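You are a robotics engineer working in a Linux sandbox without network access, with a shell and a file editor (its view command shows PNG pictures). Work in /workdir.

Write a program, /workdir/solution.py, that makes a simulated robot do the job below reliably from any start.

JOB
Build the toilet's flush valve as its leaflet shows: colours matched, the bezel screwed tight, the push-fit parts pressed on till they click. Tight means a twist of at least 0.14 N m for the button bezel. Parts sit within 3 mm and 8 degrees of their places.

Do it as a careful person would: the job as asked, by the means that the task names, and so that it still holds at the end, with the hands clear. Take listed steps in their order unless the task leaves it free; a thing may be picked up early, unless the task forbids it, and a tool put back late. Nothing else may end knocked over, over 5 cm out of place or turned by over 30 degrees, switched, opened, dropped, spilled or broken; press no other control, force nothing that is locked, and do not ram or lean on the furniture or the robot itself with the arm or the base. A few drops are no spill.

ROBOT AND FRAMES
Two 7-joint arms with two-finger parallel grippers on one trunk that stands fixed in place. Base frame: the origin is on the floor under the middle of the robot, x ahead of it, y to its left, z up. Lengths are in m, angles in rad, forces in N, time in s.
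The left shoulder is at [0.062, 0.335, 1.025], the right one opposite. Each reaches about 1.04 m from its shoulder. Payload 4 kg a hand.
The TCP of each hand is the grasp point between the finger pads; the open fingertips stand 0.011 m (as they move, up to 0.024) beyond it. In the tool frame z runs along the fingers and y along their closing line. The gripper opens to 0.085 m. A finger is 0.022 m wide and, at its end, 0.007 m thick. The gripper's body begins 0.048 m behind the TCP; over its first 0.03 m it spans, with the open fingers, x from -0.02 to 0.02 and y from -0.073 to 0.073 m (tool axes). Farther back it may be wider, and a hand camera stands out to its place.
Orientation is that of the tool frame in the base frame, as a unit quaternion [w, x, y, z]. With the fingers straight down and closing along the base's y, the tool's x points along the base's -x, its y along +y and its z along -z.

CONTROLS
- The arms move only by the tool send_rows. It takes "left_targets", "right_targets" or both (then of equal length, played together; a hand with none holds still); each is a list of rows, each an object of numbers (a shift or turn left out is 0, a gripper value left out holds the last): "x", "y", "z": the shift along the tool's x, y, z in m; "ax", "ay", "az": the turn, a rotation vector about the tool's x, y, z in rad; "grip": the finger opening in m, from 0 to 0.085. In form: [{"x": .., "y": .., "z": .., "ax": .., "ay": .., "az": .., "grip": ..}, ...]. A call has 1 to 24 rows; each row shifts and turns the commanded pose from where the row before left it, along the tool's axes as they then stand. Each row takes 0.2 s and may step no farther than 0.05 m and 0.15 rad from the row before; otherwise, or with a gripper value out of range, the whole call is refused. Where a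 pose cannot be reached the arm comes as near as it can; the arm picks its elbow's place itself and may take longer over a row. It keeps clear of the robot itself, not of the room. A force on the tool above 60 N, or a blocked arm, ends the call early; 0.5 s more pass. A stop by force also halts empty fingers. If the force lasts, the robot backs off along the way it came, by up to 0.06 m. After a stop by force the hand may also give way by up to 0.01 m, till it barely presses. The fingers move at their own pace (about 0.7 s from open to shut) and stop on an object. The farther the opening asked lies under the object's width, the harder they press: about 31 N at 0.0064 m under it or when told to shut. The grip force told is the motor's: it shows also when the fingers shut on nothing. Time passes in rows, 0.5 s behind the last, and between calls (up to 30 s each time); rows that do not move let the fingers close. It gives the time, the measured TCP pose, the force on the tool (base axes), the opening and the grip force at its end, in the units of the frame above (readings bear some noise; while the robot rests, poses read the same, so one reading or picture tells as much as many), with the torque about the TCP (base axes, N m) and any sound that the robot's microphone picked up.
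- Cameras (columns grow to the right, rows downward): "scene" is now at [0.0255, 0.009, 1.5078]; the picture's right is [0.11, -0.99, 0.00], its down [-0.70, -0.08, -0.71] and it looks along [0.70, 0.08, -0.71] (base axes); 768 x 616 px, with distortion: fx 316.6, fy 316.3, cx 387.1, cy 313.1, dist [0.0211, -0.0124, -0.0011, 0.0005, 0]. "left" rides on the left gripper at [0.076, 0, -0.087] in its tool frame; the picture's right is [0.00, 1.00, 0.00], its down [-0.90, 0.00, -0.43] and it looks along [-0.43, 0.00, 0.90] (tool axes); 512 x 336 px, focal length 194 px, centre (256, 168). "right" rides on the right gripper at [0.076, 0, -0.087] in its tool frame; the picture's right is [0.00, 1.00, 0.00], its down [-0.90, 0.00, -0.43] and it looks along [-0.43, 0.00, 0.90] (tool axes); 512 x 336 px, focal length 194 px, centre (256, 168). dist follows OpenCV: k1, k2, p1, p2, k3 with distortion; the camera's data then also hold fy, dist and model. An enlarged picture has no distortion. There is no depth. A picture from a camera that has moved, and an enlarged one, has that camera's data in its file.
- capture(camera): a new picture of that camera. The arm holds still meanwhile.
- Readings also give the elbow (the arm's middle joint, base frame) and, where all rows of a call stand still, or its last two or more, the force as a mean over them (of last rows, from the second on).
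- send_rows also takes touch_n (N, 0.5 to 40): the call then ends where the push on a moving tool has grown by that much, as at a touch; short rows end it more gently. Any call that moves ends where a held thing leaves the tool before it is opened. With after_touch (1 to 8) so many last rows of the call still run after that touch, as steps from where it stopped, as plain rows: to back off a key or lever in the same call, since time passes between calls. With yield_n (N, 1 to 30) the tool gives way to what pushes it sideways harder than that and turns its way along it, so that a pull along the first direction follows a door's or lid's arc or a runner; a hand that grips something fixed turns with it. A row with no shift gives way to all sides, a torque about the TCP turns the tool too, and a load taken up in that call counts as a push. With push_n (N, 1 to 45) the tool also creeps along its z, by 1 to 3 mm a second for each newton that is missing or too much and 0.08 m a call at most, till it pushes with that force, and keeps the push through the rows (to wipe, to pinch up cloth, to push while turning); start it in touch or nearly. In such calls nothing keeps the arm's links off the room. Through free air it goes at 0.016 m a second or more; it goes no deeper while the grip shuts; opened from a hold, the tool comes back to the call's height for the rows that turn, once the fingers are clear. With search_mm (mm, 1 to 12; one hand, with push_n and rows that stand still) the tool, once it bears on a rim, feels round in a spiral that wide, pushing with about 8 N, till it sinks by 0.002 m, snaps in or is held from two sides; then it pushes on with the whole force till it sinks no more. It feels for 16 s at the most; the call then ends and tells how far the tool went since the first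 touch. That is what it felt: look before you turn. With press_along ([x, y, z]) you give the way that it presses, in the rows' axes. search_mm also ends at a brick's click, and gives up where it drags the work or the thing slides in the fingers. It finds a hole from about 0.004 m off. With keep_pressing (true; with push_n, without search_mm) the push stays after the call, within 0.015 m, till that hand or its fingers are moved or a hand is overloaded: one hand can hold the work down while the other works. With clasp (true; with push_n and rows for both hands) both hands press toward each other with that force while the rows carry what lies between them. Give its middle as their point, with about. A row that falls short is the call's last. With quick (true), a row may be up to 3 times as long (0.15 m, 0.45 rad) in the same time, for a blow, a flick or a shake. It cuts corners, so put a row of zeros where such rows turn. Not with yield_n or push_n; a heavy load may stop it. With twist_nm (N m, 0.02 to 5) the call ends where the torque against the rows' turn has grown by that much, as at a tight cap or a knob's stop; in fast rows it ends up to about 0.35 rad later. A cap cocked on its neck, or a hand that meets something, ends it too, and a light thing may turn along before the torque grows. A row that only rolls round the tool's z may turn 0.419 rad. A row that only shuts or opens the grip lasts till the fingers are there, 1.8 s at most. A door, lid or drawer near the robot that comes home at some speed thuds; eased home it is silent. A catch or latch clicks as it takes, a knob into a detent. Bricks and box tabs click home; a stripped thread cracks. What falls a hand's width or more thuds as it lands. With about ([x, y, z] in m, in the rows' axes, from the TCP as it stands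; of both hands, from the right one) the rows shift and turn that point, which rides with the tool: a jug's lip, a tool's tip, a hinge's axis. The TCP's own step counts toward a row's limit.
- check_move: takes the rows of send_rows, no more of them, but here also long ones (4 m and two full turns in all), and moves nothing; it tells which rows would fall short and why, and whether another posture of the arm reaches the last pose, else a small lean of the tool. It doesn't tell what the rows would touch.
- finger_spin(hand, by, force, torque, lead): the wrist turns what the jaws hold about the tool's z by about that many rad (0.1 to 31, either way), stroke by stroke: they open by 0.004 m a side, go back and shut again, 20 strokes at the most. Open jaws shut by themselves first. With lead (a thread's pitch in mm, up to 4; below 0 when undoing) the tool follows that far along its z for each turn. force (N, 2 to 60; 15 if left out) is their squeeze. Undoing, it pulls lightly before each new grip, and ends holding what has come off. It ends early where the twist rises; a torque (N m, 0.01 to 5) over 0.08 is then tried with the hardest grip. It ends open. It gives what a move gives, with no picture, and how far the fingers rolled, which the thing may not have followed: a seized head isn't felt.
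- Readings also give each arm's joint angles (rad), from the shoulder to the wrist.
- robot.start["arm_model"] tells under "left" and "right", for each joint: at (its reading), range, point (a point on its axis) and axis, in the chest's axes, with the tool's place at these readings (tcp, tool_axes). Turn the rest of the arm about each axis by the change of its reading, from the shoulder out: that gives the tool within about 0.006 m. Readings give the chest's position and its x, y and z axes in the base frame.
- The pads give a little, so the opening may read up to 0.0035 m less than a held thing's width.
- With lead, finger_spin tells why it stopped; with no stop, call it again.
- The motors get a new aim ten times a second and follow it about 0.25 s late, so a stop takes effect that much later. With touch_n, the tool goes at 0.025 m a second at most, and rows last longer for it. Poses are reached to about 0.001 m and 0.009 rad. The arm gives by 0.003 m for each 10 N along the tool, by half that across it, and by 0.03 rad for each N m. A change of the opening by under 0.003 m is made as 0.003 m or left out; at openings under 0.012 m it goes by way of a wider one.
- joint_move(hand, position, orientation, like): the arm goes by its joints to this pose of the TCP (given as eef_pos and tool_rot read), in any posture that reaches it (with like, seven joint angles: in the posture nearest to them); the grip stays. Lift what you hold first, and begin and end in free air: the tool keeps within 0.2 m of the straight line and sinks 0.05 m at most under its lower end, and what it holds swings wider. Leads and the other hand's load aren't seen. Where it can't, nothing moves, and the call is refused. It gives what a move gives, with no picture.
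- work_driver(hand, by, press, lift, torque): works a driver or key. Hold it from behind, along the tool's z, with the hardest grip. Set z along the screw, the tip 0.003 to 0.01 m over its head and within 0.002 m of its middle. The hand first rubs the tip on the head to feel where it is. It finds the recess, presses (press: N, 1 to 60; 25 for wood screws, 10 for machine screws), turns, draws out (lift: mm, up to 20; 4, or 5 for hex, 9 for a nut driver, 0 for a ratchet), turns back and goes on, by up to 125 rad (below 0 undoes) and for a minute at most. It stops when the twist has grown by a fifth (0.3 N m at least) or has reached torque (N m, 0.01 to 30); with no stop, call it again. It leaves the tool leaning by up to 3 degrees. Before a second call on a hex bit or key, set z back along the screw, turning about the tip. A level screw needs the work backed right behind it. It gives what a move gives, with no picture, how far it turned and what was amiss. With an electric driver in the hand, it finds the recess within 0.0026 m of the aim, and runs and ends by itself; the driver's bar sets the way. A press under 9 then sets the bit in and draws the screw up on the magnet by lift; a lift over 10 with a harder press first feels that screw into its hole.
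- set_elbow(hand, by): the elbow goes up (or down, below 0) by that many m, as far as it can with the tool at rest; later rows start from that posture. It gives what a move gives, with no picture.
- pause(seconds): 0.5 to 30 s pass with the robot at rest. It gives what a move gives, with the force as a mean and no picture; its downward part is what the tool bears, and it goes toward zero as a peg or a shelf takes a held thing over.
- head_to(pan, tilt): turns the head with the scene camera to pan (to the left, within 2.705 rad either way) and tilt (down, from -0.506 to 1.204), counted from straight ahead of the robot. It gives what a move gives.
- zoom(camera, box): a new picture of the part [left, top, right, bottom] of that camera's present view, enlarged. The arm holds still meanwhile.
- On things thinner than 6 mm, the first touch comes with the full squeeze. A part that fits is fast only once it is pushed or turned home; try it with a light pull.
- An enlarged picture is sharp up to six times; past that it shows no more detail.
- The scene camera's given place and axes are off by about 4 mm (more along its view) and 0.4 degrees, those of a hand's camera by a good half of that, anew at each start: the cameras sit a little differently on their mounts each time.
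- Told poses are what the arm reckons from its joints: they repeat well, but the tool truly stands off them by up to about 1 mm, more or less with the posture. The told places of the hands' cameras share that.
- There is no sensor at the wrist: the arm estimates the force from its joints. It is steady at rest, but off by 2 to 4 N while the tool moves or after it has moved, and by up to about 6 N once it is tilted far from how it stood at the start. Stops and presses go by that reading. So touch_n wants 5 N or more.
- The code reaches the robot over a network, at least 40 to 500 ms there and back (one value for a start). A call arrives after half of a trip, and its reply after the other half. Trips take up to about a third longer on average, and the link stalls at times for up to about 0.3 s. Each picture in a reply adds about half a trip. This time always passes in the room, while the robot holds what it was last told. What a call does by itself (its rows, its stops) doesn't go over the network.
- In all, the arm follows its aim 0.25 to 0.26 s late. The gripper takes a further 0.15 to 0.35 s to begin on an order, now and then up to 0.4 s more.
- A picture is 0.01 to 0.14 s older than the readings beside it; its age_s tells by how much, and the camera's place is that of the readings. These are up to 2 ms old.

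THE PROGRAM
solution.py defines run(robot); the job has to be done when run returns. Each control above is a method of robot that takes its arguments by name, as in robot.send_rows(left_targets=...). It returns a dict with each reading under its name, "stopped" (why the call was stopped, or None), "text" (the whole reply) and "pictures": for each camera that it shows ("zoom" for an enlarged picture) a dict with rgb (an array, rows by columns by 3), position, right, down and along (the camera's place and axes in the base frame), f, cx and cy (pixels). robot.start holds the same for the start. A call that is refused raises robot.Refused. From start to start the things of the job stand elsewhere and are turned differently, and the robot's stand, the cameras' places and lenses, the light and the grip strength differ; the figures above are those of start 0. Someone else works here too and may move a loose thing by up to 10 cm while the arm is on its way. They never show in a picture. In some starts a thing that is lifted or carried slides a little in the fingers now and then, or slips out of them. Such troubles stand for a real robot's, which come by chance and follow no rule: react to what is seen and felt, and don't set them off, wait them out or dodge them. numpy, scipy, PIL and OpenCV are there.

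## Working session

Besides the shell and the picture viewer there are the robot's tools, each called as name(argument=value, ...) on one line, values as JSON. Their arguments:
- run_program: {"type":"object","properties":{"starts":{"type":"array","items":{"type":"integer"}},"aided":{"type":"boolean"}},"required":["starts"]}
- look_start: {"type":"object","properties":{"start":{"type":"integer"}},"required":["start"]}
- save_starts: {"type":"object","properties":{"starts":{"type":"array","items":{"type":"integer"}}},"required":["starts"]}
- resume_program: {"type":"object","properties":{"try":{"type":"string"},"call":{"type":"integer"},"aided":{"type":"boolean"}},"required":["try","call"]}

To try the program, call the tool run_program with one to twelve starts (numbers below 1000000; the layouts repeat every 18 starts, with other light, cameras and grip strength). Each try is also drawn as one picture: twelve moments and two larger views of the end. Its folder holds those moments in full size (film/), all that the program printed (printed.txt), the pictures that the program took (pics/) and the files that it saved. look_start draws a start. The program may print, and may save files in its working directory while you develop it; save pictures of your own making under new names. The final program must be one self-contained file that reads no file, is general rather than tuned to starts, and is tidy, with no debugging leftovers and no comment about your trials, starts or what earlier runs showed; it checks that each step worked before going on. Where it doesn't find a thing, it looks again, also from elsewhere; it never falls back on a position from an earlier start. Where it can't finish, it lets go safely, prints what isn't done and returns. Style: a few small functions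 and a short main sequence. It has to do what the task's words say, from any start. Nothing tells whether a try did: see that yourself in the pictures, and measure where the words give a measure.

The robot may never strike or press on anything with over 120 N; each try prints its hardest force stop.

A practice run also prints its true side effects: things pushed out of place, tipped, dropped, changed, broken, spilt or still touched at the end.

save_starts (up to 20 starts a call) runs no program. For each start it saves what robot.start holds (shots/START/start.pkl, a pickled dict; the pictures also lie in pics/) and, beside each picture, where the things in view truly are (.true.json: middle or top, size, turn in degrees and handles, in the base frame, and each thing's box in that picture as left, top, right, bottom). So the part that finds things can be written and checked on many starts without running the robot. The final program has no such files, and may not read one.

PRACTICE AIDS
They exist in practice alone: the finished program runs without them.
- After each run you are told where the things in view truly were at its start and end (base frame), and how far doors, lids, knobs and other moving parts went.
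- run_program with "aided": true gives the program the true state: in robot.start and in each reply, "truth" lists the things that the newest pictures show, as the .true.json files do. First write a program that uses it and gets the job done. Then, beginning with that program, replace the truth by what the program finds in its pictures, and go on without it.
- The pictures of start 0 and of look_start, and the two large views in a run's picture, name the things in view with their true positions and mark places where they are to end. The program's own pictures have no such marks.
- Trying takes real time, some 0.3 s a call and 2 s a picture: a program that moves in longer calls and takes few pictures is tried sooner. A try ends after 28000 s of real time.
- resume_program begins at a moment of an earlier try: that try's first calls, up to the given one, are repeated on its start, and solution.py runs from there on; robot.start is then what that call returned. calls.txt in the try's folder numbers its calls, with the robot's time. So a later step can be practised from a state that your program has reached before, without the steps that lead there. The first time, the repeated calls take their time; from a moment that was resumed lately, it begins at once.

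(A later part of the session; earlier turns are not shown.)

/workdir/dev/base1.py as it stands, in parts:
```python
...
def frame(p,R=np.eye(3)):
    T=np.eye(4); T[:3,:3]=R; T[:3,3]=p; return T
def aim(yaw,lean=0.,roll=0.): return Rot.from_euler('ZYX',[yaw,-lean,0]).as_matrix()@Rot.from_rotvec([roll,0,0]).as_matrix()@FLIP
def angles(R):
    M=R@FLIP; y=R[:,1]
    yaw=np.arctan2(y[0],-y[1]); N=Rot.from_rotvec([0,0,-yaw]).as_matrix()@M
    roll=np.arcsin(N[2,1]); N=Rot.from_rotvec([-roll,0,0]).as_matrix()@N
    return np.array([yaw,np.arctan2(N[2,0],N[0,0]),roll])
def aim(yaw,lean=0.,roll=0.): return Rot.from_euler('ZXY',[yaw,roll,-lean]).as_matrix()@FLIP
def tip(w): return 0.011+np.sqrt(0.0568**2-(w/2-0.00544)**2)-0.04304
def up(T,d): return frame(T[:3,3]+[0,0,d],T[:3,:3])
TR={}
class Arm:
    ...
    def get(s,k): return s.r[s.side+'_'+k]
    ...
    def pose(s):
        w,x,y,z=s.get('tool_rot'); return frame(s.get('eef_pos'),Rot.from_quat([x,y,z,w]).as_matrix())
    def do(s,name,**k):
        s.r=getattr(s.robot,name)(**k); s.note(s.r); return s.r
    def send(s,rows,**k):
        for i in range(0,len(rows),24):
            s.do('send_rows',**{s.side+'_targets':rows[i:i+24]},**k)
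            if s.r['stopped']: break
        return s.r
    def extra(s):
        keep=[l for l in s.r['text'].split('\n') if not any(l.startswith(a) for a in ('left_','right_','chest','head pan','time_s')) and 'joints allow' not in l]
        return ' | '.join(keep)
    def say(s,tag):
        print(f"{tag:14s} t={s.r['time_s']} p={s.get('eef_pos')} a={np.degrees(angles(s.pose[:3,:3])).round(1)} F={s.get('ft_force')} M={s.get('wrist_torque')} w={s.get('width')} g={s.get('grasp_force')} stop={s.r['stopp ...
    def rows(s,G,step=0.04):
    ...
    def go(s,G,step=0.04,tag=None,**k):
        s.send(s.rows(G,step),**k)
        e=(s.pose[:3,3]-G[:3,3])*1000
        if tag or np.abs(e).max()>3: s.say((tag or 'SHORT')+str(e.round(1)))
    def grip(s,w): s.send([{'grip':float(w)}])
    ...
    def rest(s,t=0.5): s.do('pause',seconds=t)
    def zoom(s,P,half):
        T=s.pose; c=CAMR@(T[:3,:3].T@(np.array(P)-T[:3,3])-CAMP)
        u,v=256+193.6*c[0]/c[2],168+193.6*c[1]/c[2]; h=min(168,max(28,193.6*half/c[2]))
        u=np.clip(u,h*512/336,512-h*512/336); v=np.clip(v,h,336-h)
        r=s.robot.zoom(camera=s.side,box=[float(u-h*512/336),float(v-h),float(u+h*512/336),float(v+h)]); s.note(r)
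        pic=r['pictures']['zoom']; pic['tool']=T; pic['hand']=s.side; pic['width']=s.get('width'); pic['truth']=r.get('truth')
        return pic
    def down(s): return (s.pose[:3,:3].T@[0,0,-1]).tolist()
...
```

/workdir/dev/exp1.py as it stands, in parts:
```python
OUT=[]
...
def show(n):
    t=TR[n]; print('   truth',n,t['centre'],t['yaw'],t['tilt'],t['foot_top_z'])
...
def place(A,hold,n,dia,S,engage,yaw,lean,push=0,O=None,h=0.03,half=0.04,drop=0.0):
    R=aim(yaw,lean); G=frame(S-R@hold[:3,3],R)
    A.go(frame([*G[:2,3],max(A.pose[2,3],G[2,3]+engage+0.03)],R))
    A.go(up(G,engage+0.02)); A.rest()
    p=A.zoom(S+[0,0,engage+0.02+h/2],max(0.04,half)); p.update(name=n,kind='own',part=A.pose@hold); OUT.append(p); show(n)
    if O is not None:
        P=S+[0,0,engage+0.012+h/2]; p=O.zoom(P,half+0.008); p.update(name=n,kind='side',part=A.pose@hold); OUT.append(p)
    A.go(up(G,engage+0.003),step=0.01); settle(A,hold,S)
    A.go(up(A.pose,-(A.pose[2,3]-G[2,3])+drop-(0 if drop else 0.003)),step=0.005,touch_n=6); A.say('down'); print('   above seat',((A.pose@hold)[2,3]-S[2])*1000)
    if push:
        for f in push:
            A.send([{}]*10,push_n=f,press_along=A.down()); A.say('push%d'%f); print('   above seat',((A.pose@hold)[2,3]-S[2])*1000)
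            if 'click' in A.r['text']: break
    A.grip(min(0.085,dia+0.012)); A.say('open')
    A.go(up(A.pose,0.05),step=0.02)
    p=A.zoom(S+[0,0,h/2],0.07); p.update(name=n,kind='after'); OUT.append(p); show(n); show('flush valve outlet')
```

View /tmp/a.png

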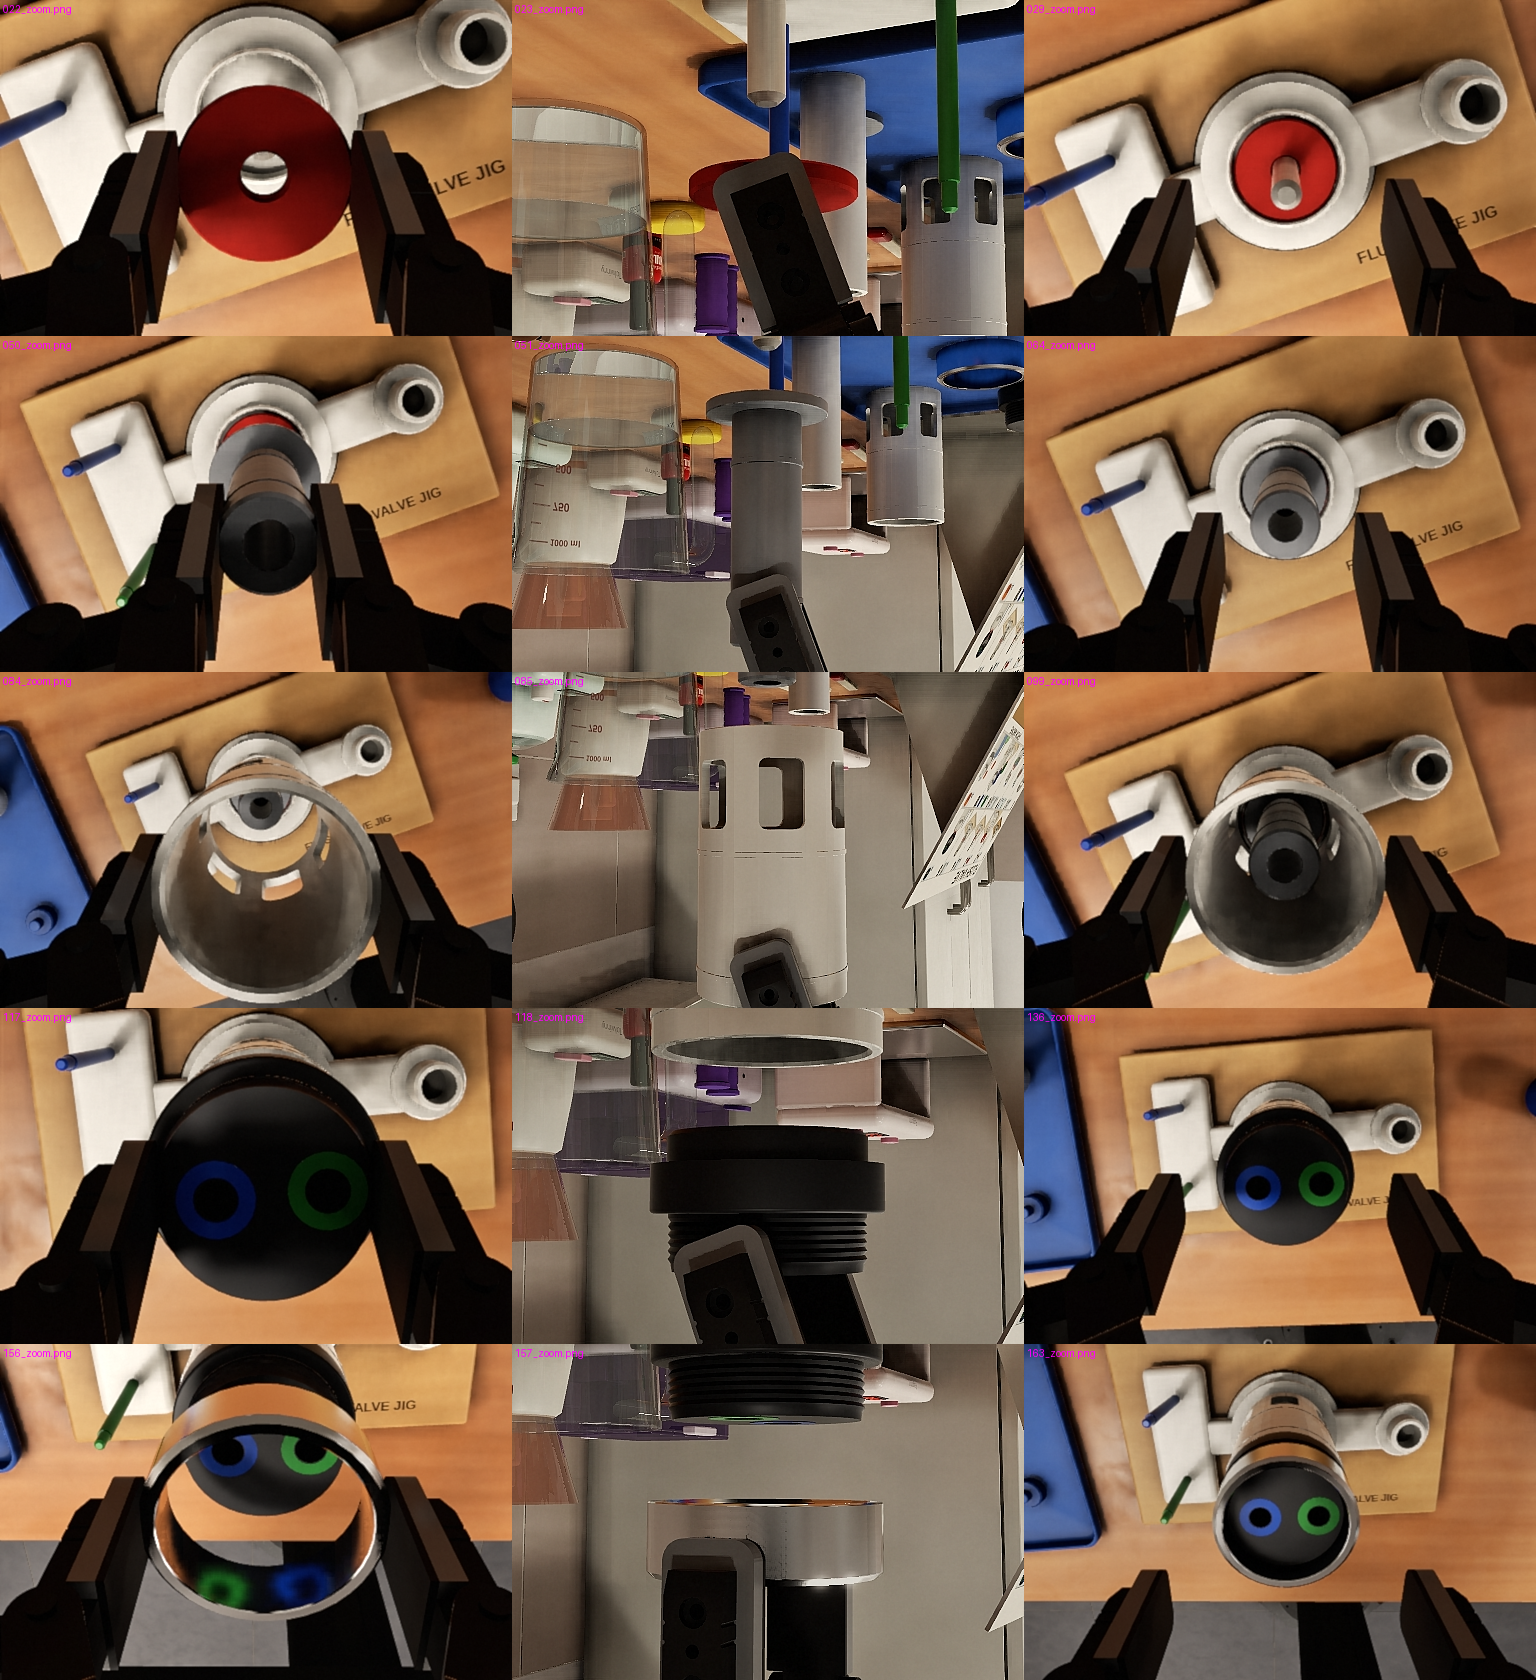

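```bash
cd /workdir; tail -4 runs/009_start8/calls.txt; cat runs/009_start8/pics/136_zoom.json; sed -i "s/stop={s.r\['stopped'\]} {s.extra()}/{s.extra()[:400]}/" dev/base1.py; sed -i "s/if 'click' in A.r\['text'\]/if 'snap' in A.r['text']/; s/A.go(up(A.pose,0.05),step=0.02)/A.go(up(A.pose,0.05),step=0.02); A.rest(); A.say('up')/" dev/exp1.py
cat dev/base1.py dev/exp1.py - > solution.py <<'E'
def run(robot):
    L=Arm(robot,'left'); R=Arm(robot,'right')
    L.rest(); R.rest()
    J=np.array([0.631,0.126,0.828]); jy=np.radians(-87); RJ=Rot.from_rotvec([0,0,jy]).as_matrix()
    Z=lambda z,x=0,y=0: J+RJ@[x,y,z]
    try:
        L.go(frame([0.6311,0.1261,1.004],aim(0,0)),step=0.01)
        for i in range(3):
            L.do('finger_spin',hand='left',by=25,force=15,torque=0.2,lead=2.0); L.say('spin'); print(L.r['text'])
            p=R.zoom(Z(0.15),0.04); p.update(name='button bezel',kind='after'); OUT.append(p); show('button bezel'); show('valve head'); show('valve cage'); show('flush valve outlet')
            if 'twist' in L.r['text']: break
    finally:
        pickle.dump(OUT,open('pics.pkl','wb'))
E
```

```text
134 187.4 s send_rows
135 188.8 s send_rows
136 190.0 s send_rows
137 190.0 s zoom
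{"position": [0.6697, 0.1259, 1.1235], "right": [-0.0326, -0.9995, 0.0052], "down": [-0.9944, 0.033, 0.1005], "along": [-0.1006, -0.0019, -0.9949], "f": 383.0, "cx": 255.9, "cy": 115.0, "age_s": 0.046}
```

resume_program(try="runs/009_start8", call=137, aided=true)

```text
start 8: the program ran to its end; ended at 297 s after 9 calls; force stops 0; side effects: none; picture: runs/010_start8/film.png
truly, at the start (base frame, m): flush valve outlet middle [0.631, 0.126, 0.876], turned -87.0 degrees; seal washer middle [0.581, 0.323, 0.843], turned -85.0 degrees; lift piston middle [0.697, 0.389, 0.873], turned -138.0 degrees; blue float middle [0.653, -0.08, 0.85], turned 37.0 degrees; blue push rod middle [0.707, -0.317, 0.852], turned -58.0 degrees; green float middle [0.623, -0.163, 0.847], turned -92.0 degrees; green push rod middle [0.616, -0.343, 0.852], turned -83.0 degrees; valve cage middle [0.668, 0.501, 0.882], turned -85.0 degrees; valve head middle [0.566, 0.492, 0.849], turned -85.0 degrees; button bezel middle [0.595, 0.41, 0.841], turned 94.0 degrees; overflow tube middle [0.682, 0.331, 0.879], turned -85.0 degrees; overflow funnel middle [0.616, -0.221, 0.85], turned -14.0 degrees; float stop middle [0.671, -0.149, 0.838], turned -27.0 degrees; float stop middle [0.582, -0.149, 0.838], turned 51.0 degrees; large flush button middle [0.545, -0.277, 0.842], turned 21.0 degrees; small flush button middle [0.675, -0.313, 0.842], turned 75.0 degrees
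truly, at the end (base frame, m): flush valve outlet middle [0.631, 0.126, 0.876], turned -87.0 degrees; seal washer middle [0.631, 0.126, 0.86], turned -104.0 degrees; lift piston middle [0.631, 0.126, 0.904], turned -155.0 degrees; blue float middle [0.653, -0.08, 0.85], turned 37.0 degrees; blue push rod middle [0.707, -0.317, 0.852], turned -58.0 degrees; green float middle [0.623, -0.163, 0.847], turned -92.0 degrees; green push rod middle [0.616, -0.343, 0.852], turned -83.0 degrees; valve cage middle [0.631, 0.126, 0.908], turned -121.0 degrees; valve head middle [0.631, 0.126, 0.967], turned -131.0 degrees; button bezel middle [0.631, 0.126, 0.979], turned 55.0 degrees; overflow tube middle [0.682, 0.331, 0.879], turned -85.0 degrees; overflow funnel middle [0.616, -0.221, 0.85], turned -14.0 degrees; float stop middle [0.671, -0.149, 0.838], turned -27.0 degrees; float stop middle [0.582, -0.149, 0.838], turned 51.0 degrees; large flush button middle [0.545, -0.277, 0.842], turned 21.0 degrees; small flush button middle [0.675, -0.313, 0.842], turned 75.0 degrees
, 0.993, 0.005]
left_ft_force: [1.1, 1.0, -0.4]
left_mean force: [1.1, 0.86, -0.51]
left_wrist_torque: [-0.02, 0.21, -0.05]
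left_width: 0.0713
left_grasp_force: 0.0
left_joint angles: [0.103, 0.841, -0.672, 0.855, 0.496, 1.564, 2.786]
left_elbow: [0.37, 0.3049, 1.308]
right_eef_pos: [0.5647, -0.0399, 1.015]
right_tool_rot: [0.397, -0.492, 0.727, 0.269]
right_ft_force: [-0.4, -0.8, -2.6]
right_mean force: [-0.41, -0.67, -2.64]
right_wrist_torque: [0.33, -0.31, -0.28]
right_width: 0.0853
right_grasp_force: 0.0
right_joint angles: [-0.393, 0.583, -0.742, 1.869, -1.119, 0.494, -1.162]
right_elbow: [0.268, -0.4241, 1.3788]
chest position: [0.0001, -0.0, 1.0248]
chest axes: [[1.0, 0.0, 0.0], [0.0, 1.0, 0.0], [0.0, 0.0, 1.0]]
head pan, tilt: [0.182, 0.628]
heard: snap
fingers rolled: 13.09
strokes: 5
   truth button bezel [0.631, 0.126, 0.98] -101.0 0 [0.971, 0.989]
   truth valve head [0.631, 0.126, 0.967] -129.0 0 [0.95, 0.984]
   truth valve cage [0.631, 0.126, 0.908] -120.0 0 [0.858, 0.958]
   truth flush valve outlet [0.631, 0.126, 0.876] -87.0 0 [0.828, 0.925]
spin           t=296.9 p=[0.6313, 0.1262, 0.9999] a=[-36.1  -0.    0.8] F=[0.9, 1.8, 0.0] M=[-0.21, 0.2, 0.11] w=0.0713 g=0.0 fingers rolled: 3.368 | strokes: 4 | stopped: the twist at the wrist rose to the torque asked for
time_s: 296.9
left_eef_pos: [0.6313, 0.1262, 0.9999]
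left_tool_rot: [-0.007, 0.951, -0.31, 0.002]
left_ft_force: [0.9, 1.8, 0.0]
left_mean force: [0.9, 1.82, 0.01]
left_wrist_torque: [-0.21, 0.2, 0.11]
left_width: 0.0713
left_grasp_force: 0.0
left_joint angles: [0.311, 0.768, -0.096, 0.864, 0.082, 1.508, 0.244]
left_elbow: [0.34, 0.2459, 1.328]
right_eef_pos: [0.5647, -0.0399, 1.015]
right_tool_rot: [0.397, -0.492, 0.727, 0.269]
right_ft_force: [0.0, -0.1, -1.7]
right_mean force: [-0.17, -0.18, -1.72]
right_wrist_torque: [0.21, -0.16, -0.24]
right_width: 0.0853
right_grasp_force: 0.0
right_joint angles: [-0.393, 0.581, -0.742, 1.869, -1.119, 0.494, -1.162]
right_elbow: [0.268, -0.4241, 1.3788]
chest position: [0.0001, -0.0, 1.0248]
chest axes: [[1.0, 0.0, 0.0], [0.0, 1.0, 0.0], [0.0, 0.0, 1.0]]
head pan, tilt: [0.182, 0.628]
fingers rolled: 3.368
strokes: 4
stopped: the twist at the wrist rose to the torque asked for
   truth button bezel [0.631, 0.126, 0.979] 55.0 0 [0.97, 0.988]
   truth valve head [0.631, 0.126, 0.967] -131.0 0 [0.95, 0.984]
   truth valve cage [0.631, 0.126, 0.908] -121.0 0 [0.858, 0.958]
   truth flush valve outlet [0.631, 0.126, 0.876] -87.0 0 [0.828, 0.925]
```

```bash
cd /workdir; grep -v -E '^(left_|right_|chest|head pan|time_s)' runs/010_start8/printed.txt | cut -c1-300; cat runs/010_start8/calls.txt | tail -10; ls runs/010_start8/pics runs/010_start8/film
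```

```text
spin           t=201.8 p=[0.6311, 0.1268, 1.0036] a=[-163.9    0.     0.2] F=[1.6, 0.6, 0.4] M=[-0.06, 0.42, -0.07] w=0.0573 g=31.5 heard: pop | fingers rolled: 2.862 | strokes: 2 | stopped: it has come off its thread and is still held
heard: pop
fingers rolled: 2.862
strokes: 2
stopped: it has come off its thread and is still held
   truth button bezel [0.631, 0.127, 0.985] -71.0 0 [0.975, 0.994]
   truth valve head [0.631, 0.126, 0.967] -99.0 0 [0.95, 0.985]
   truth valve cage [0.631, 0.126, 0.908] -120.0 0 [0.858, 0.958]
   truth flush valve outlet [0.631, 0.126, 0.876] -87.0 0 [0.828, 0.925]
spin           t=261.2 p=[0.631, 0.1265, 1.0003] a=[166.4  -0.5  -0.6] F=[1.1, 1.0, -0.4] M=[-0.02, 0.21, -0.05] w=0.0713 g=0.0 heard: snap | fingers rolled: 13.09 | strokes: 5
heard: snap
fingers rolled: 13.09
strokes: 5
   truth button bezel [0.631, 0.126, 0.98] -101.0 0 [0.971, 0.989]
   truth valve head [0.631, 0.126, 0.967] -129.0 0 [0.95, 0.984]
   truth valve cage [0.631, 0.126, 0.908] -120.0 0 [0.858, 0.958]
   truth flush valve outlet [0.631, 0.126, 0.876] -87.0 0 [0.828, 0.925]
spin           t=296.9 p=[0.6313, 0.1262, 0.9999] a=[-36.1  -0.    0.8] F=[0.9, 1.8, 0.0] M=[-0.21, 0.2, 0.11] w=0.0713 g=0.0 fingers rolled: 3.368 | strokes: 4 | stopped: the twist at the wrist rose to the torque asked for
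fingers rolled: 3.368
strokes: 4
stopped: the twist at the wrist rose to the torque asked for
   truth button bezel [0.631, 0.126, 0.979] 55.0 0 [0.97, 0.988]
   truth valve head [0.631, 0.126, 0.967] -131.0 0 [0.95, 0.984]
   truth valve cage [0.631, 0.126, 0.908] -121.0 0 [0.858, 0.958]
   truth flush valve outlet [0.631, 0.126, 0.876] -87.0 0 [0.828, 0.925]
137 190.0 s zoom
138 191.1 s pause
139 192.2 s pause
140 194.0 s send_rows
141 201.8 s finger_spin
142 201.9 s zoom
143 261.2 s finger_spin
144 261.2 s zoom
145 296.9 s finger_spin
146 297.0 s zoom
runs/010_start8/film:
00_0s.png
01_23s.png
02_35s.png
03_52s.png
04_71s.png
05_88s.png
06_102s.png
07_126s.png
08_148s.png
09_178s.png
10_202s.png
11_297s.png

runs/010_start8/pics:
164_zoom.json
164_zoom.png
170_zoom.json
170_zoom.png
173_zoom.json
173_zoom.png
176_zoom.json
176_zoom.png
```

```bash
cd /workdir; cat >> dev/exp1.py <<'E'
def spin_rows(A,axis_pt,angle,step=0.14):
    T=A.pose; n=int(np.ceil(abs(angle)/step)); Rz=Rot.from_rotvec([0,0,angle/n]).as_matrix()
    W=frame(axis_pt-Rz@axis_pt,Rz); D=np.linalg.inv(T)@W@T
    return [dict(zip(['x','y','z','ax','ay','az'],map(float,[*D[:3,3],*Rot.from_matrix(D[:3,:3]).as_rotvec()])))]*n
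def st():
    print('      ',' '.join(f"{n.split()[-1]}:{TR[n]['yaw']},{TR[n]['foot_top_z'][0]}" for n in ('button bezel','valve head','valve cage','flush valve outlet')))
E
cat dev/base1.py dev/exp1.py - > solution.py <<'E'
def run(robot):
    L=Arm(robot,'left'); R=Arm(robot,'right')
    L.rest(); R.rest()
    J=np.array([0.631,0.126,0.828])
    R.zoom(J+[0,0,0.1],0.12)
    z=1.004; tw=[0.2,0.2,0.3,0.4,0.5,0.7]
    for i in range(22):
        L.go(frame([0.6311,0.1261,L.pose[2,3]],aim(1.2,0)),step=0.01); L.go(frame([0.6311,0.1261,z],aim(1.2,0)),step=0.01)
        L.grip(0.054); 
        L.send(spin_rows(L,J,-1.9),push_n=6,press_along=L.down(),twist_nm=tw[0]); L.say('turn %.2f'%tw[0]); st()
        if L.r['stopped']: tw.pop(0)
        z=max(L.pose[2,3],0.998)
        L.grip(0.068); L.rest(); st()
        if not tw: break
E
```

```text
(no output)
```

resume_program(try="runs/009_start8", call=137, aided=true)

```text
start 8: the program ran to its end; ended at 358 s after 93 calls; force stops 0; side effects: none; picture: runs/011_start8/film.png
truly, at the start (base frame, m): flush valve outlet middle [0.631, 0.126, 0.876], turned -87.0 degrees; seal washer middle [0.581, 0.323, 0.843], turned -85.0 degrees; lift piston middle [0.697, 0.389, 0.873], turned -138.0 degrees; blue float middle [0.653, -0.08, 0.85], turned 37.0 degrees; blue push rod middle [0.707, -0.317, 0.852], turned -58.0 degrees; green float middle [0.623, -0.163, 0.847], turned -92.0 degrees; green push rod middle [0.616, -0.343, 0.852], turned -83.0 degrees; valve cage middle [0.668, 0.501, 0.882], turned -85.0 degrees; valve head middle [0.566, 0.492, 0.849], turned -85.0 degrees; button bezel middle [0.595, 0.41, 0.841], turned 94.0 degrees; overflow tube middle [0.682, 0.331, 0.879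], turned -85.0 degrees; overflow funnel middle [0.616, -0.221, 0.85], turned -14.0 degrees; float stop middle [0.671, -0.149, 0.838], turned -27.0 degrees; float stop middle [0.582, -0.149, 0.838], turned 51.0 degrees; large flush button middle [0.545, -0.277, 0.842], turned 21.0 degrees; small flush button middle [0.675, -0.313, 0.842], turned 75.0 degrees
truly, at the end (base frame, m): flush valve outlet middle [0.631, 0.126, 0.876], turned -87.0 degrees; lift piston middle [0.631, 0.126, 0.904], turned -155.0 degrees; blue float middle [0.653, -0.08, 0.85], turned 37.0 degrees; blue push rod middle [0.707, -0.317, 0.852], turned -58.0 degrees; green float middle [0.623, -0.163, 0.847], turned -92.0 degrees; green push rod middle [0.616, -0.343, 0.852], turned -83.0 degrees; valve cage middle [0.631, 0.126, 0.908], turned -140.0 degrees; valve head middle [0.631, 0.126, 0.967], turned -162.0 degrees; button bezel middle [0.631, 0.126, 0.979], turned 21.0 degrees; overflow tube middle [0.682, 0.331, 0.879], turned -85.0 degrees; overflow funnel middle [0.616, -0.221, 0.85], turned -14.0 degrees; float stop middle [0.671, -0.149, 0.838], turned -27.0 degrees; float stop middle [0.582, -0.149, 0.838], turned 51.0 degrees; large flush button middle [0.545, -0.277, 0.842], turned 21.0 degrees; small flush button middle [0.675, -0.313, 0.842], turned 75.0 degrees; reading glasses middle [0.81, 0.15, 0.849], turned -78.0 degrees
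0.828
SHORT[-0.3  0.4 -4. ] t=306.0 p=[0.6308, 0.1265, 0.9943] a=[69.  -0.1  0.2] F=[0.6, 0.1, -0.2] M=[-0.06, 0.14, -0.11] w=0.068 g=0.1 
turn 0.20      t=311.6 p=[0.6305, 0.1261, 0.9977] a=[11.5  0.2 -0.1] F=[1.0, 1.1, 0.2] M=[-0.27, 0.18, 0.04] w=0.058 g=18.1 stopped in row 8 (left hand): the torque grew by the amount asked; the commanded pose is now the measured one
       bezel:136.0,0.97 head:-88.0,0.95 cage:-120.0,0.858 outlet:-87.0,0.828
       bezel:136.0,0.971 head:-88.0,0.95 cage:-120.0,0.858 outlet:-87.0,0.828
turn 0.30      t=320.2 p=[0.6312, 0.1259, 0.9973] a=[21.6  0.5  0.1] F=[-0.1, 1.8, 1.5] M=[-0.25, 0.04, -0.2] w=0.0568 g=18.1 stopped in row 7 (left hand): the torque grew by the amount asked; the commanded pose is now the measured one
       bezel:89.0,0.97 head:-93.0,0.95 cage:-122.0,0.858 outlet:-87.0,0.828
       bezel:90.0,0.97 head:-93.0,0.95 cage:-122.0,0.858 outlet:-87.0,0.828
turn 0.40      t=327.8 p=[0.6316, 0.1263, 0.9981] a=[63.9 -0.5  0. ] F=[0.3, 1.8, 0.4] M=[-0.17, 0.07, -0.03] w=0.0568 g=17.1 stopped in row 3 (left hand): the torque grew by the amount asked; the commanded pose is now the measured one
       bezel:87.0,0.97 head:-96.0,0.95 cage:-122.0,0.858 outlet:-87.0,0.828
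       bezel:87.0,0.97 head:-96.0,0.95 cage:-122.0,0.858 outlet:-87.0,0.828
turn 0.50      t=334.4 p=[0.6308, 0.1254, 0.9978] a=[60.5  0.2 -0.3] F=[1.0, 0.8, -1.1] M=[-0.07, 0.25, -0.18] w=0.0573 g=17.0 stopped in row 3 (left hand): the torque grew by the amount asked; the commanded pose is now the measured one
       bezel:84.0,0.97 head:-98.0,0.95 cage:-123.0,0.858 outlet:-87.0,0.828
       bezel:84.0,0.97 head:-98.0,0.95 cage:-123.0,0.858 outlet:-87.0,0.828
turn 0.70      t=345.1 p=[0.6307, 0.1264, 0.9891] a=[-39.6   0.2   0.3] F=[0.2, 2.5, 7.6] M=[-0.06, 0.07, 0.17] w=0.0575 g=20.6 
       bezel:35.0,0.97 head:-147.0,0.95 cage:-136.0,0.858 outlet:-87.0,0.828
       bezel:35.0,0.97 head:-147.0,0.95 cage:-136.0,0.858 outlet:-87.0,0.828
SHORT[-0.8 -0.4 -4.3] t=351.1 p=[0.6303, 0.1257, 0.9848] a=[68.4  0.   0. ] F=[0.9, 0.3, -0.7] M=[-0.06, 0.19, 0.05] w=0.068 g=0.1 
turn 0.70      t=355.4 p=[0.631, 0.1257, 0.9962] a=[42.2 -0.  -0.1] F=[-0.6, 0.8, -0.3] M=[-0.11, -0.04, -0.15] w=0.0573 g=18.1 stopped in row 4 (left hand): the torque grew by the amount asked; the commanded pose is now the measured one
       bezel:21.0,0.97 head:-162.0,0.95 cage:-140.0,0.858 outlet:-87.0,0.828
       bezel:21.0,0.97 head:-162.0,0.95 cage:-140.0,0.858 outlet:-87.0,0.828
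```

```bash
cd /workdir; d=$(ls -d runs/*|tail -1); cut -c1-330 $d/printed.txt | head -90
```

```text
turn 0.20      t=200.9 p=[0.6314, 0.1257, 1.003] a=[-40.2   0.6   0.2] F=[0.3, 1.5, 5.7] M=[-0.17, -0.08, 0.08] w=0.0573 g=18.1 
       bezel:-15.0,0.976 head:-88.0,0.95 cage:-120.0,0.858 outlet:-87.0,0.828
       bezel:-15.0,0.976 head:-88.0,0.95 cage:-120.0,0.858 outlet:-87.0,0.828
SHORT[-0.3 -0.9 -3.3] t=206.9 p=[0.6308, 0.1252, 0.9998] a=[68.8 -0.1  0.1] F=[0.3, 0.5, 0.1] M=[0.02, 0.07, -0.01] w=0.0685 g=0.0 
turn 0.20      t=212.4 p=[0.6312, 0.126, 1.0023] a=[-40.2  -0.    0.1] F=[0.5, -0.4, 4.6] M=[0.14, 0.1, -0.02] w=0.0575 g=18.5 
       bezel:-124.0,0.975 head:-88.0,0.95 cage:-120.0,0.858 outlet:-87.0,0.828
       bezel:-124.0,0.975 head:-88.0,0.95 cage:-120.0,0.858 outlet:-87.0,0.828
SHORT[-0.2 -0.4 -3.8] t=218.2 p=[0.6309, 0.1257, 0.9985] a=[68.7  0.   0.4] F=[1.7, 0.4, -1.0] M=[-0.03, 0.32, 0.04] w=0.068 g=0.0 
turn 0.20      t=224.1 p=[0.6315, 0.126, 1.0012] a=[-39.9   0.4  -0.2] F=[1.0, 0.3, 6.8] M=[0.11, -0.06, -0.08] w=0.058 g=17.7 
       bezel:127.0,0.974 head:-88.0,0.95 cage:-120.0,0.858 outlet:-87.0,0.828
       bezel:127.0,0.974 head:-88.0,0.95 cage:-120.0,0.858 outlet:-87.0,0.828
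SHORT[-0.6  0.  -4.1] t=230.1 p=[0.6305, 0.1261, 0.9971] a=[68.9 -0.3  0.1] F=[0.8, 1.7, 0.0] M=[-0.18, 0.16, 0.0] w=0.068 g=0.1 
turn 0.20      t=238.4 p=[0.6319, 0.1252, 1.0004] a=[-40.3   0.5  -0.1] F=[1.3, 1.1, 1.3] M=[-0.09, 0.21, 0.13] w=0.058 g=17.9 stopped in row 14 (left hand): the torque grew by the amount asked; the commanded pose is now the measured one
       bezel:18.0,0.974 head:-88.0,0.95 cage:-120.0,0.858 outlet:-87.0,0.828
       bezel:18.0,0.974 head:-88.0,0.95 cage:-120.0,0.858 outlet:-87.0,0.828
turn 0.20      t=250.9 p=[0.6312, 0.1262, 0.9997] a=[-40.2   0.2  -0.3] F=[2.3, 1.3, 6.2] M=[-0.09, 0.11, -0.02] w=0.0575 g=17.4 
       bezel:-91.0,0.973 head:-88.0,0.95 cage:-120.0,0.858 outlet:-87.0,0.828
       bezel:-91.0,0.973 head:-88.0,0.95 cage:-120.0,0.858 outlet:-87.0,0.828
SHORT[-0.9 -0.1 -5.1] t=256.9 p=[0.6302, 0.126, 0.9947] a=[68.7 -0.   0.6] F=[-0.4, 2.4, 0.6] M=[-0.33, 0.01, 0.03] w=0.068 g=0.1 
turn 0.20      t=262.2 p=[0.631, 0.1261, 0.9993] a=[-39.9   0.1   0. ] F=[-0.1, 1.2, 4.6] M=[0.11, -0.08, 0.0] w=0.0573 g=17.8 
       bezel:161.0,0.973 head:-88.0,0.95 cage:-120.0,0.858 outlet:-87.0,0.828
       bezel:161.0,0.973 head:-88.0,0.95 cage:-120.0,0.858 outlet:-87.0,0.828
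SHORT[-0.5 -0.5 -4.8] t=268.1 p=[0.6306, 0.1256, 0.9946] a=[68.8 -0.1  0.1] F=[1.0, 1.2, -0.2] M=[-0.17, 0.17, 0.0] w=0.0685 g=0.1 
turn 0.20      t=275.3 p=[0.6309, 0.1267, 0.9991] a=[-40.6   0.4  -0.1] F=[0.8, -2.2, 4.7] M=[-0.1, 0.1, -0.07] w=0.0573 g=18.0 
       bezel:51.0,0.972 head:-88.0,0.95 cage:-120.0,0.858 outlet:-87.0,0.828
       bezel:51.0,0.972 head:-88.0,0.95 cage:-120.0,0.858 outlet:-87.0,0.828
SHORT[-0.5  1.2 -4.3] t=281.3 p=[0.6306, 0.1273, 0.9949] a=[69.1  0.1 -0.2] F=[-0.3, 0.1, 0.6] M=[0.0, -0.05, -0.01] w=0.0685 g=0.1 
turn 0.20      t=286.8 p=[0.6311, 0.1261, 0.9988] a=[-40.4   0.4   0.2] F=[1.5, 1.8, 6.3] M=[-0.17, 0.03, -0.01] w=0.0575 g=17.9 
       bezel:-58.0,0.971 head:-88.0,0.95 cage:-120.0,0.858 outlet:-87.0,0.828
       bezel:-58.0,0.971 head:-88.0,0.95 cage:-120.0,0.858 outlet:-87.0,0.828
SHORT[-1.3 -0.8 -4.6] t=292.8 p=[0.6298, 0.1253, 0.9943] a=[68.9 -0.3  0. ] F=[0.2, 1.5, -0.8] M=[-0.21, 0.07, -0.01] w=0.068 g=0.1 
turn 0.20      t=300.2 p=[0.6318, 0.1255, 0.9983] a=[-40.2   0.3   0.2] F=[-0.7, 1.3, 6.0] M=[-0.17, 0.11, 0.01] w=0.058 g=18.4 
       bezel:-167.0,0.971 head:-88.0,0.95 cage:-120.0,0.858 outlet:-87.0,0.828
       bezel:-167.0,0.971 head:-88.0,0.95 cage:-120.0,0.858 outlet:-87.0,0.828
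SHORT[-0.3  0.4 -4. ] t=306.0 p=[0.6308, 0.1265, 0.9943] a=[69.  -0.1  0.2] F=[0.6, 0.1, -0.2] M=[-0.06, 0.14, -0.11] w=0.068 g=0.1 
turn 0.20      t=311.6 p=[0.6305, 0.1261, 0.9977] a=[11.5  0.2 -0.1] F=[1.0, 1.1, 0.2] M=[-0.27, 0.18, 0.04] w=0.058 g=18.1 stopped in row 8 (left hand): the torque grew by the amount asked; the commanded pose is now the measured one
       bezel:136.0,0.97 head:-88.0,0.95 cage:-120.0,0.858 outlet:-87.0,0.828
       bezel:136.0,0.971 head:-88.0,0.95 cage:-120.0,0.858 outlet:-87.0,0.828
turn 0.30      t=320.2 p=[0.6312, 0.1259, 0.9973] a=[21.6  0.5  0.1] F=[-0.1, 1.8, 1.5] M=[-0.25, 0.04, -0.2] w=0.0568 g=18.1 stopped in row 7 (left hand): the torque grew by the amount asked; the commanded pose is now the measured one
       bezel:89.0,0.97 head:-93.0,0.95 cage:-122.0,0.858 outlet:-87.0,0.828
       bezel:90.0,0.97 head:-93.0,0.95 cage:-122.0,0.858 outlet:-87.0,0.828
turn 0.40      t=327.8 p=[0.6316, 0.1263, 0.9981] a=[63.9 -0.5  0. ] F=[0.3, 1.8, 0.4] M=[-0.17, 0.07, -0.03] w=0.0568 g=17.1 stopped in row 3 (left hand): the torque grew by the amount asked; the commanded pose is now the measured one
       bezel:87.0,0.97 head:-96.0,0.95 cage:-122.0,0.858 outlet:-87.0,0.828
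       bezel:87.0,0.97 head:-96.0,0.95 cage:-122.0,0.858 outlet:-87.0,0.828
turn 0.50      t=334.4 p=[0.6308, 0.1254, 0.9978] a=[60.5  0.2 -0.3] F=[1.0, 0.8, -1.1] M=[-0.07, 0.25, -0.18] w=0.0573 g=17.0 stopped in row 3 (left hand): the torque grew by the amount asked; the commanded pose is now the measured one
       bezel:84.0,0.97 head:-98.0,0.95 cage:-123.0,0.858 outlet:-87.0,0.828
       bezel:84.0,0.97 head:-98.0,0.95 cage:-123.0,0.858 outlet:-87.0,0.828
turn 0.70      t=345.1 p=[0.6307, 0.1264, 0.9891] a=[-39.6   0.2   0.3] F=[0.2, 2.5, 7.6] M=[-0.06, 0.07, 0.17] w=0.0575 g=20.6 
       bezel:35.0,0.97 head:-147.0,0.95 cage:-136.0,0.858 outlet:-87.0,0.828
       bezel:35.0,0.97 head:-147.0,0.95 cage:-136.0,0.858 outlet:-87.0,0.828
SHORT[-0.8 -0.4 -4.3] t=351.1 p=[0.6303, 0.1257, 0.9848] a=[68.4  0.   0. ] F=[0.9, 0.3, -0.7] M=[-0.06, 0.19, 0.05] w=0.068 g=0.1 
turn 0.70      t=355.4 p=[0.631, 0.1257, 0.9962] a=[42.2 -0.  -0.1] F=[-0.6, 0.8, -0.3] M=[-0.11, -0.04, -0.15] w=0.0573 g=18.1 stopped in row 4 (left hand): the torque grew by the amount asked; the commanded pose is now the measured one
       bezel:21.0,0.97 head:-162.0,0.95 cage:-140.0,0.858 outlet:-87.0,0.828
       bezel:21.0,0.97 head:-162.0,0.95 cage:-140.0,0.858 outlet:-87.0,0.828
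```

```bash
cd /workdir; cat dev/base1.py dev/exp1.py - > solution.py <<'E'
def run(robot):
    L=Arm(robot,'left'); R=Arm(robot,'right')
    L.rest(); R.rest()
    J=np.array([0.6311,0.1261,0.828])
    R.zoom(J+[0,0,0.1],0.12)
    lean=0.25
    def G(yaw,drop):
        Rm=aim(yaw,lean); return frame(J+[0,0,0.148-drop+0.007+0.008*np.cos(lean)+0.011*np.sin(lean)]-Rm[:,2]*(tip(0.057)-0.008),Rm)
    total=0
    for i in range(12):
        L.go(up(G(0.4,total/6.283*0.002),0.004),step=0.01); L.rest(); L.go(G(0.4,total/6.283*0.002),step=0.01)
        L.grip(0.054); 
        L.send(spin_rows(L,J,-1.5),push_n=6,press_along=L.down(),twist_nm=0.4); L.say('turn'); st(); total+=1.5
        L.grip(0.068); L.rest()
    L.go(up(G(0.4,total/6.283*0.002),0.004),step=0.01); L.rest(); L.go(G(0.4,total/6.283*0.002),step=0.01)
    L.grip(0.054); 
    for i in range(42):
        L.send(spin_rows(L,J,-0.026,0.013)); print(i,round(np.degrees(angles(L.pose[:3,:3])[0]),1),L.get('wrist_torque'),L.get('ft_force'),L.extra(),end=' '); st()
    L.grip(0.068); L.rest(); st()
E
```

```text
(no output)
```

resume_program(try="runs/009_start8", call=137, aided=true)

```text
start 8: the program ran to its end; ended at 379 s after 135 calls; force stops 0; side effects: none; picture: runs/012_start8/film.png
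truly, at the start (base frame, m): flush valve outlet middle [0.631, 0.126, 0.876], turned -87.0 degrees; seal washer middle [0.581, 0.323, 0.843], turned -85.0 degrees; lift piston middle [0.697, 0.389, 0.873], turned -138.0 degrees; blue float middle [0.653, -0.08, 0.85], turned 37.0 degrees; blue push rod middle [0.707, -0.317, 0.852], turned -58.0 degrees; green float middle [0.623, -0.163, 0.847], turned -92.0 degrees; green push rod middle [0.616, -0.343, 0.852], turned -83.0 degrees; valve cage middle [0.668, 0.501, 0.882], turned -85.0 degrees; valve head middle [0.566, 0.492, 0.849], turned -85.0 degrees; button bezel middle [0.595, 0.41, 0.841], turned 94.0 degrees; overflow tube middle [0.682, 0.331, 0.879], turned -85.0 degrees; overflow funnel middle [0.616, -0.221, 0.85], turned -14.0 degrees; float stop middle [0.671, -0.149, 0.838], turned -27.0 degrees; float stop middle [0.582, -0.149, 0.838], turned 51.0 degrees; large flush button middle [0.545, -0.277, 0.842], turned 21.0 degrees; small flush button middle [0.675, -0.313, 0.842], turned 75.0 degrees
truly, at the end (base frame, m): flush valve outlet middle [0.631, 0.126, 0.876], turned -87.0 degrees; lift piston middle [0.631, 0.126, 0.904], turned -155.0 degrees; blue float middle [0.653, -0.08, 0.85], turned 37.0 degrees; blue push rod middle [0.707, -0.317, 0.852], turned -58.0 degrees; green float middle [0.623, -0.163, 0.847], turned -92.0 degrees; green push rod middle [0.616, -0.343, 0.852], turned -83.0 degrees; valve cage middle [0.631, 0.126, 0.908], turned -124.0 degrees; valve head middle [0.631, 0.126, 0.967], turned -112.0 degrees; button bezel middle [0.631, 0.126, 0.979], turned 82.0 degrees; overflow tube middle [0.682, 0.331, 0.879], turned -85.0 degrees; overflow funnel middle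 [0.616, -0.221, 0.85], turned -14.0 degrees; float stop middle [0.671, -0.149, 0.838], turned -27.0 degrees; float stop middle [0.582, -0.149, 0.838], turned 51.0 degrees; large flush button middle [0.545, -0.277, 0.842], turned 21.0 degrees; small flush button middle [0.675, -0.313, 0.842], turned 75.0 degrees; reading glasses middle [0.81, 0.15, 0.849], turned -78.0 degrees
0.1, 0.8, 4.7]         bezel:110.0,0.97 head:-90.0,0.95 cage:-121.0,0.858 outlet:-87.0,0.828
23 -12.5 [-0.02, -0.08, 0.04] [-1.8, 0.5, 4.4]         bezel:108.0,0.97 head:-91.0,0.95 cage:-121.0,0.858 outlet:-87.0,0.828
24 -14.0 [-0.06, 0.24, -0.07] [-0.1, 0.6, 4.4]         bezel:107.0,0.97 head:-92.0,0.95 cage:-121.0,0.858 outlet:-87.0,0.828
25 -15.5 [0.11, 0.13, 0.06] [-0.7, 0.1, 3.2]         bezel:105.0,0.97 head:-93.0,0.95 cage:-121.0,0.858 outlet:-87.0,0.828
26 -17.0 [-0.04, 0.12, 0.01] [-0.5, 0.7, 3.6]         bezel:104.0,0.97 head:-94.0,0.95 cage:-121.0,0.858 outlet:-87.0,0.828
27 -18.6 [-0.05, 0.14, 0.08] [-0.2, -0.5, 3.8]         bezel:102.0,0.97 head:-95.0,0.95 cage:-121.0,0.858 outlet:-87.0,0.828
28 -20.0 [0.0, 0.02, 0.16] [-1.2, -0.1, 3.5]         bezel:101.0,0.97 head:-96.0,0.95 cage:-121.0,0.858 outlet:-87.0,0.828
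29 -21.5 [0.07, 0.1, 0.09] [-0.2, 0.1, 4.7]         bezel:99.0,0.97 head:-97.0,0.95 cage:-121.0,0.858 outlet:-87.0,0.828
30 -23.0 [-0.14, 0.1, 0.07] [-0.4, 1.4, 4.6]         bezel:98.0,0.97 head:-99.0,0.95 cage:-122.0,0.858 outlet:-87.0,0.828
31 -24.4 [-0.06, 0.19, 0.17] [0.8, 0.8, 5.2]         bezel:97.0,0.97 head:-100.0,0.95 cage:-122.0,0.858 outlet:-87.0,0.828
32 -25.9 [-0.05, 0.16, 0.13] [1.8, 0.5, 4.1]         bezel:95.0,0.97 head:-101.0,0.95 cage:-122.0,0.858 outlet:-87.0,0.828
33 -27.5 [0.06, 0.08, 0.14] [1.2, 0.2, 4.1]         bezel:93.0,0.97 head:-102.0,0.95 cage:-122.0,0.858 outlet:-87.0,0.828
34 -28.8 [0.03, 0.1, 0.0] [1.6, 0.3, 4.4]         bezel:92.0,0.97 head:-103.0,0.95 cage:-122.0,0.858 outlet:-87.0,0.828
35 -30.4 [0.0, 0.2, -0.01] [1.4, 1.9, 3.5]         bezel:91.0,0.97 head:-105.0,0.95 cage:-122.0,0.858 outlet:-87.0,0.828
36 -31.8 [-0.03, 0.3, 0.13] [1.7, 2.0, 3.2]         bezel:89.0,0.97 head:-106.0,0.95 cage:-123.0,0.858 outlet:-87.0,0.828
37 -33.4 [-0.02, 0.22, 0.1] [1.3, 1.8, 3.7]         bezel:88.0,0.97 head:-107.0,0.95 cage:-123.0,0.858 outlet:-87.0,0.828
38 -35.0 [0.0, 0.46, -0.02] [3.3, 1.4, 5.2]         bezel:86.0,0.97 head:-108.0,0.95 cage:-123.0,0.858 outlet:-87.0,0.828
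39 -36.2 [-0.06, 0.34, 0.01] [3.3, 2.2, 3.4]         bezel:85.0,0.97 head:-109.0,0.95 cage:-123.0,0.858 outlet:-87.0,0.828
40 -37.9 [0.03, 0.32, 0.08] [2.5, 0.7, 2.9]         bezel:83.0,0.97 head:-111.0,0.95 cage:-123.0,0.858 outlet:-87.0,0.828
41 -39.2 [0.06, 0.38, 0.01] [3.3, 1.1, 4.4]         bezel:82.0,0.97 head:-112.0,0.95 cage:-124.0,0.858 outlet:-87.0,0.828
       bezel:82.0,0.97 head:-112.0,0.95 cage:-124.0,0.858 outlet:-87.0,0.828
```

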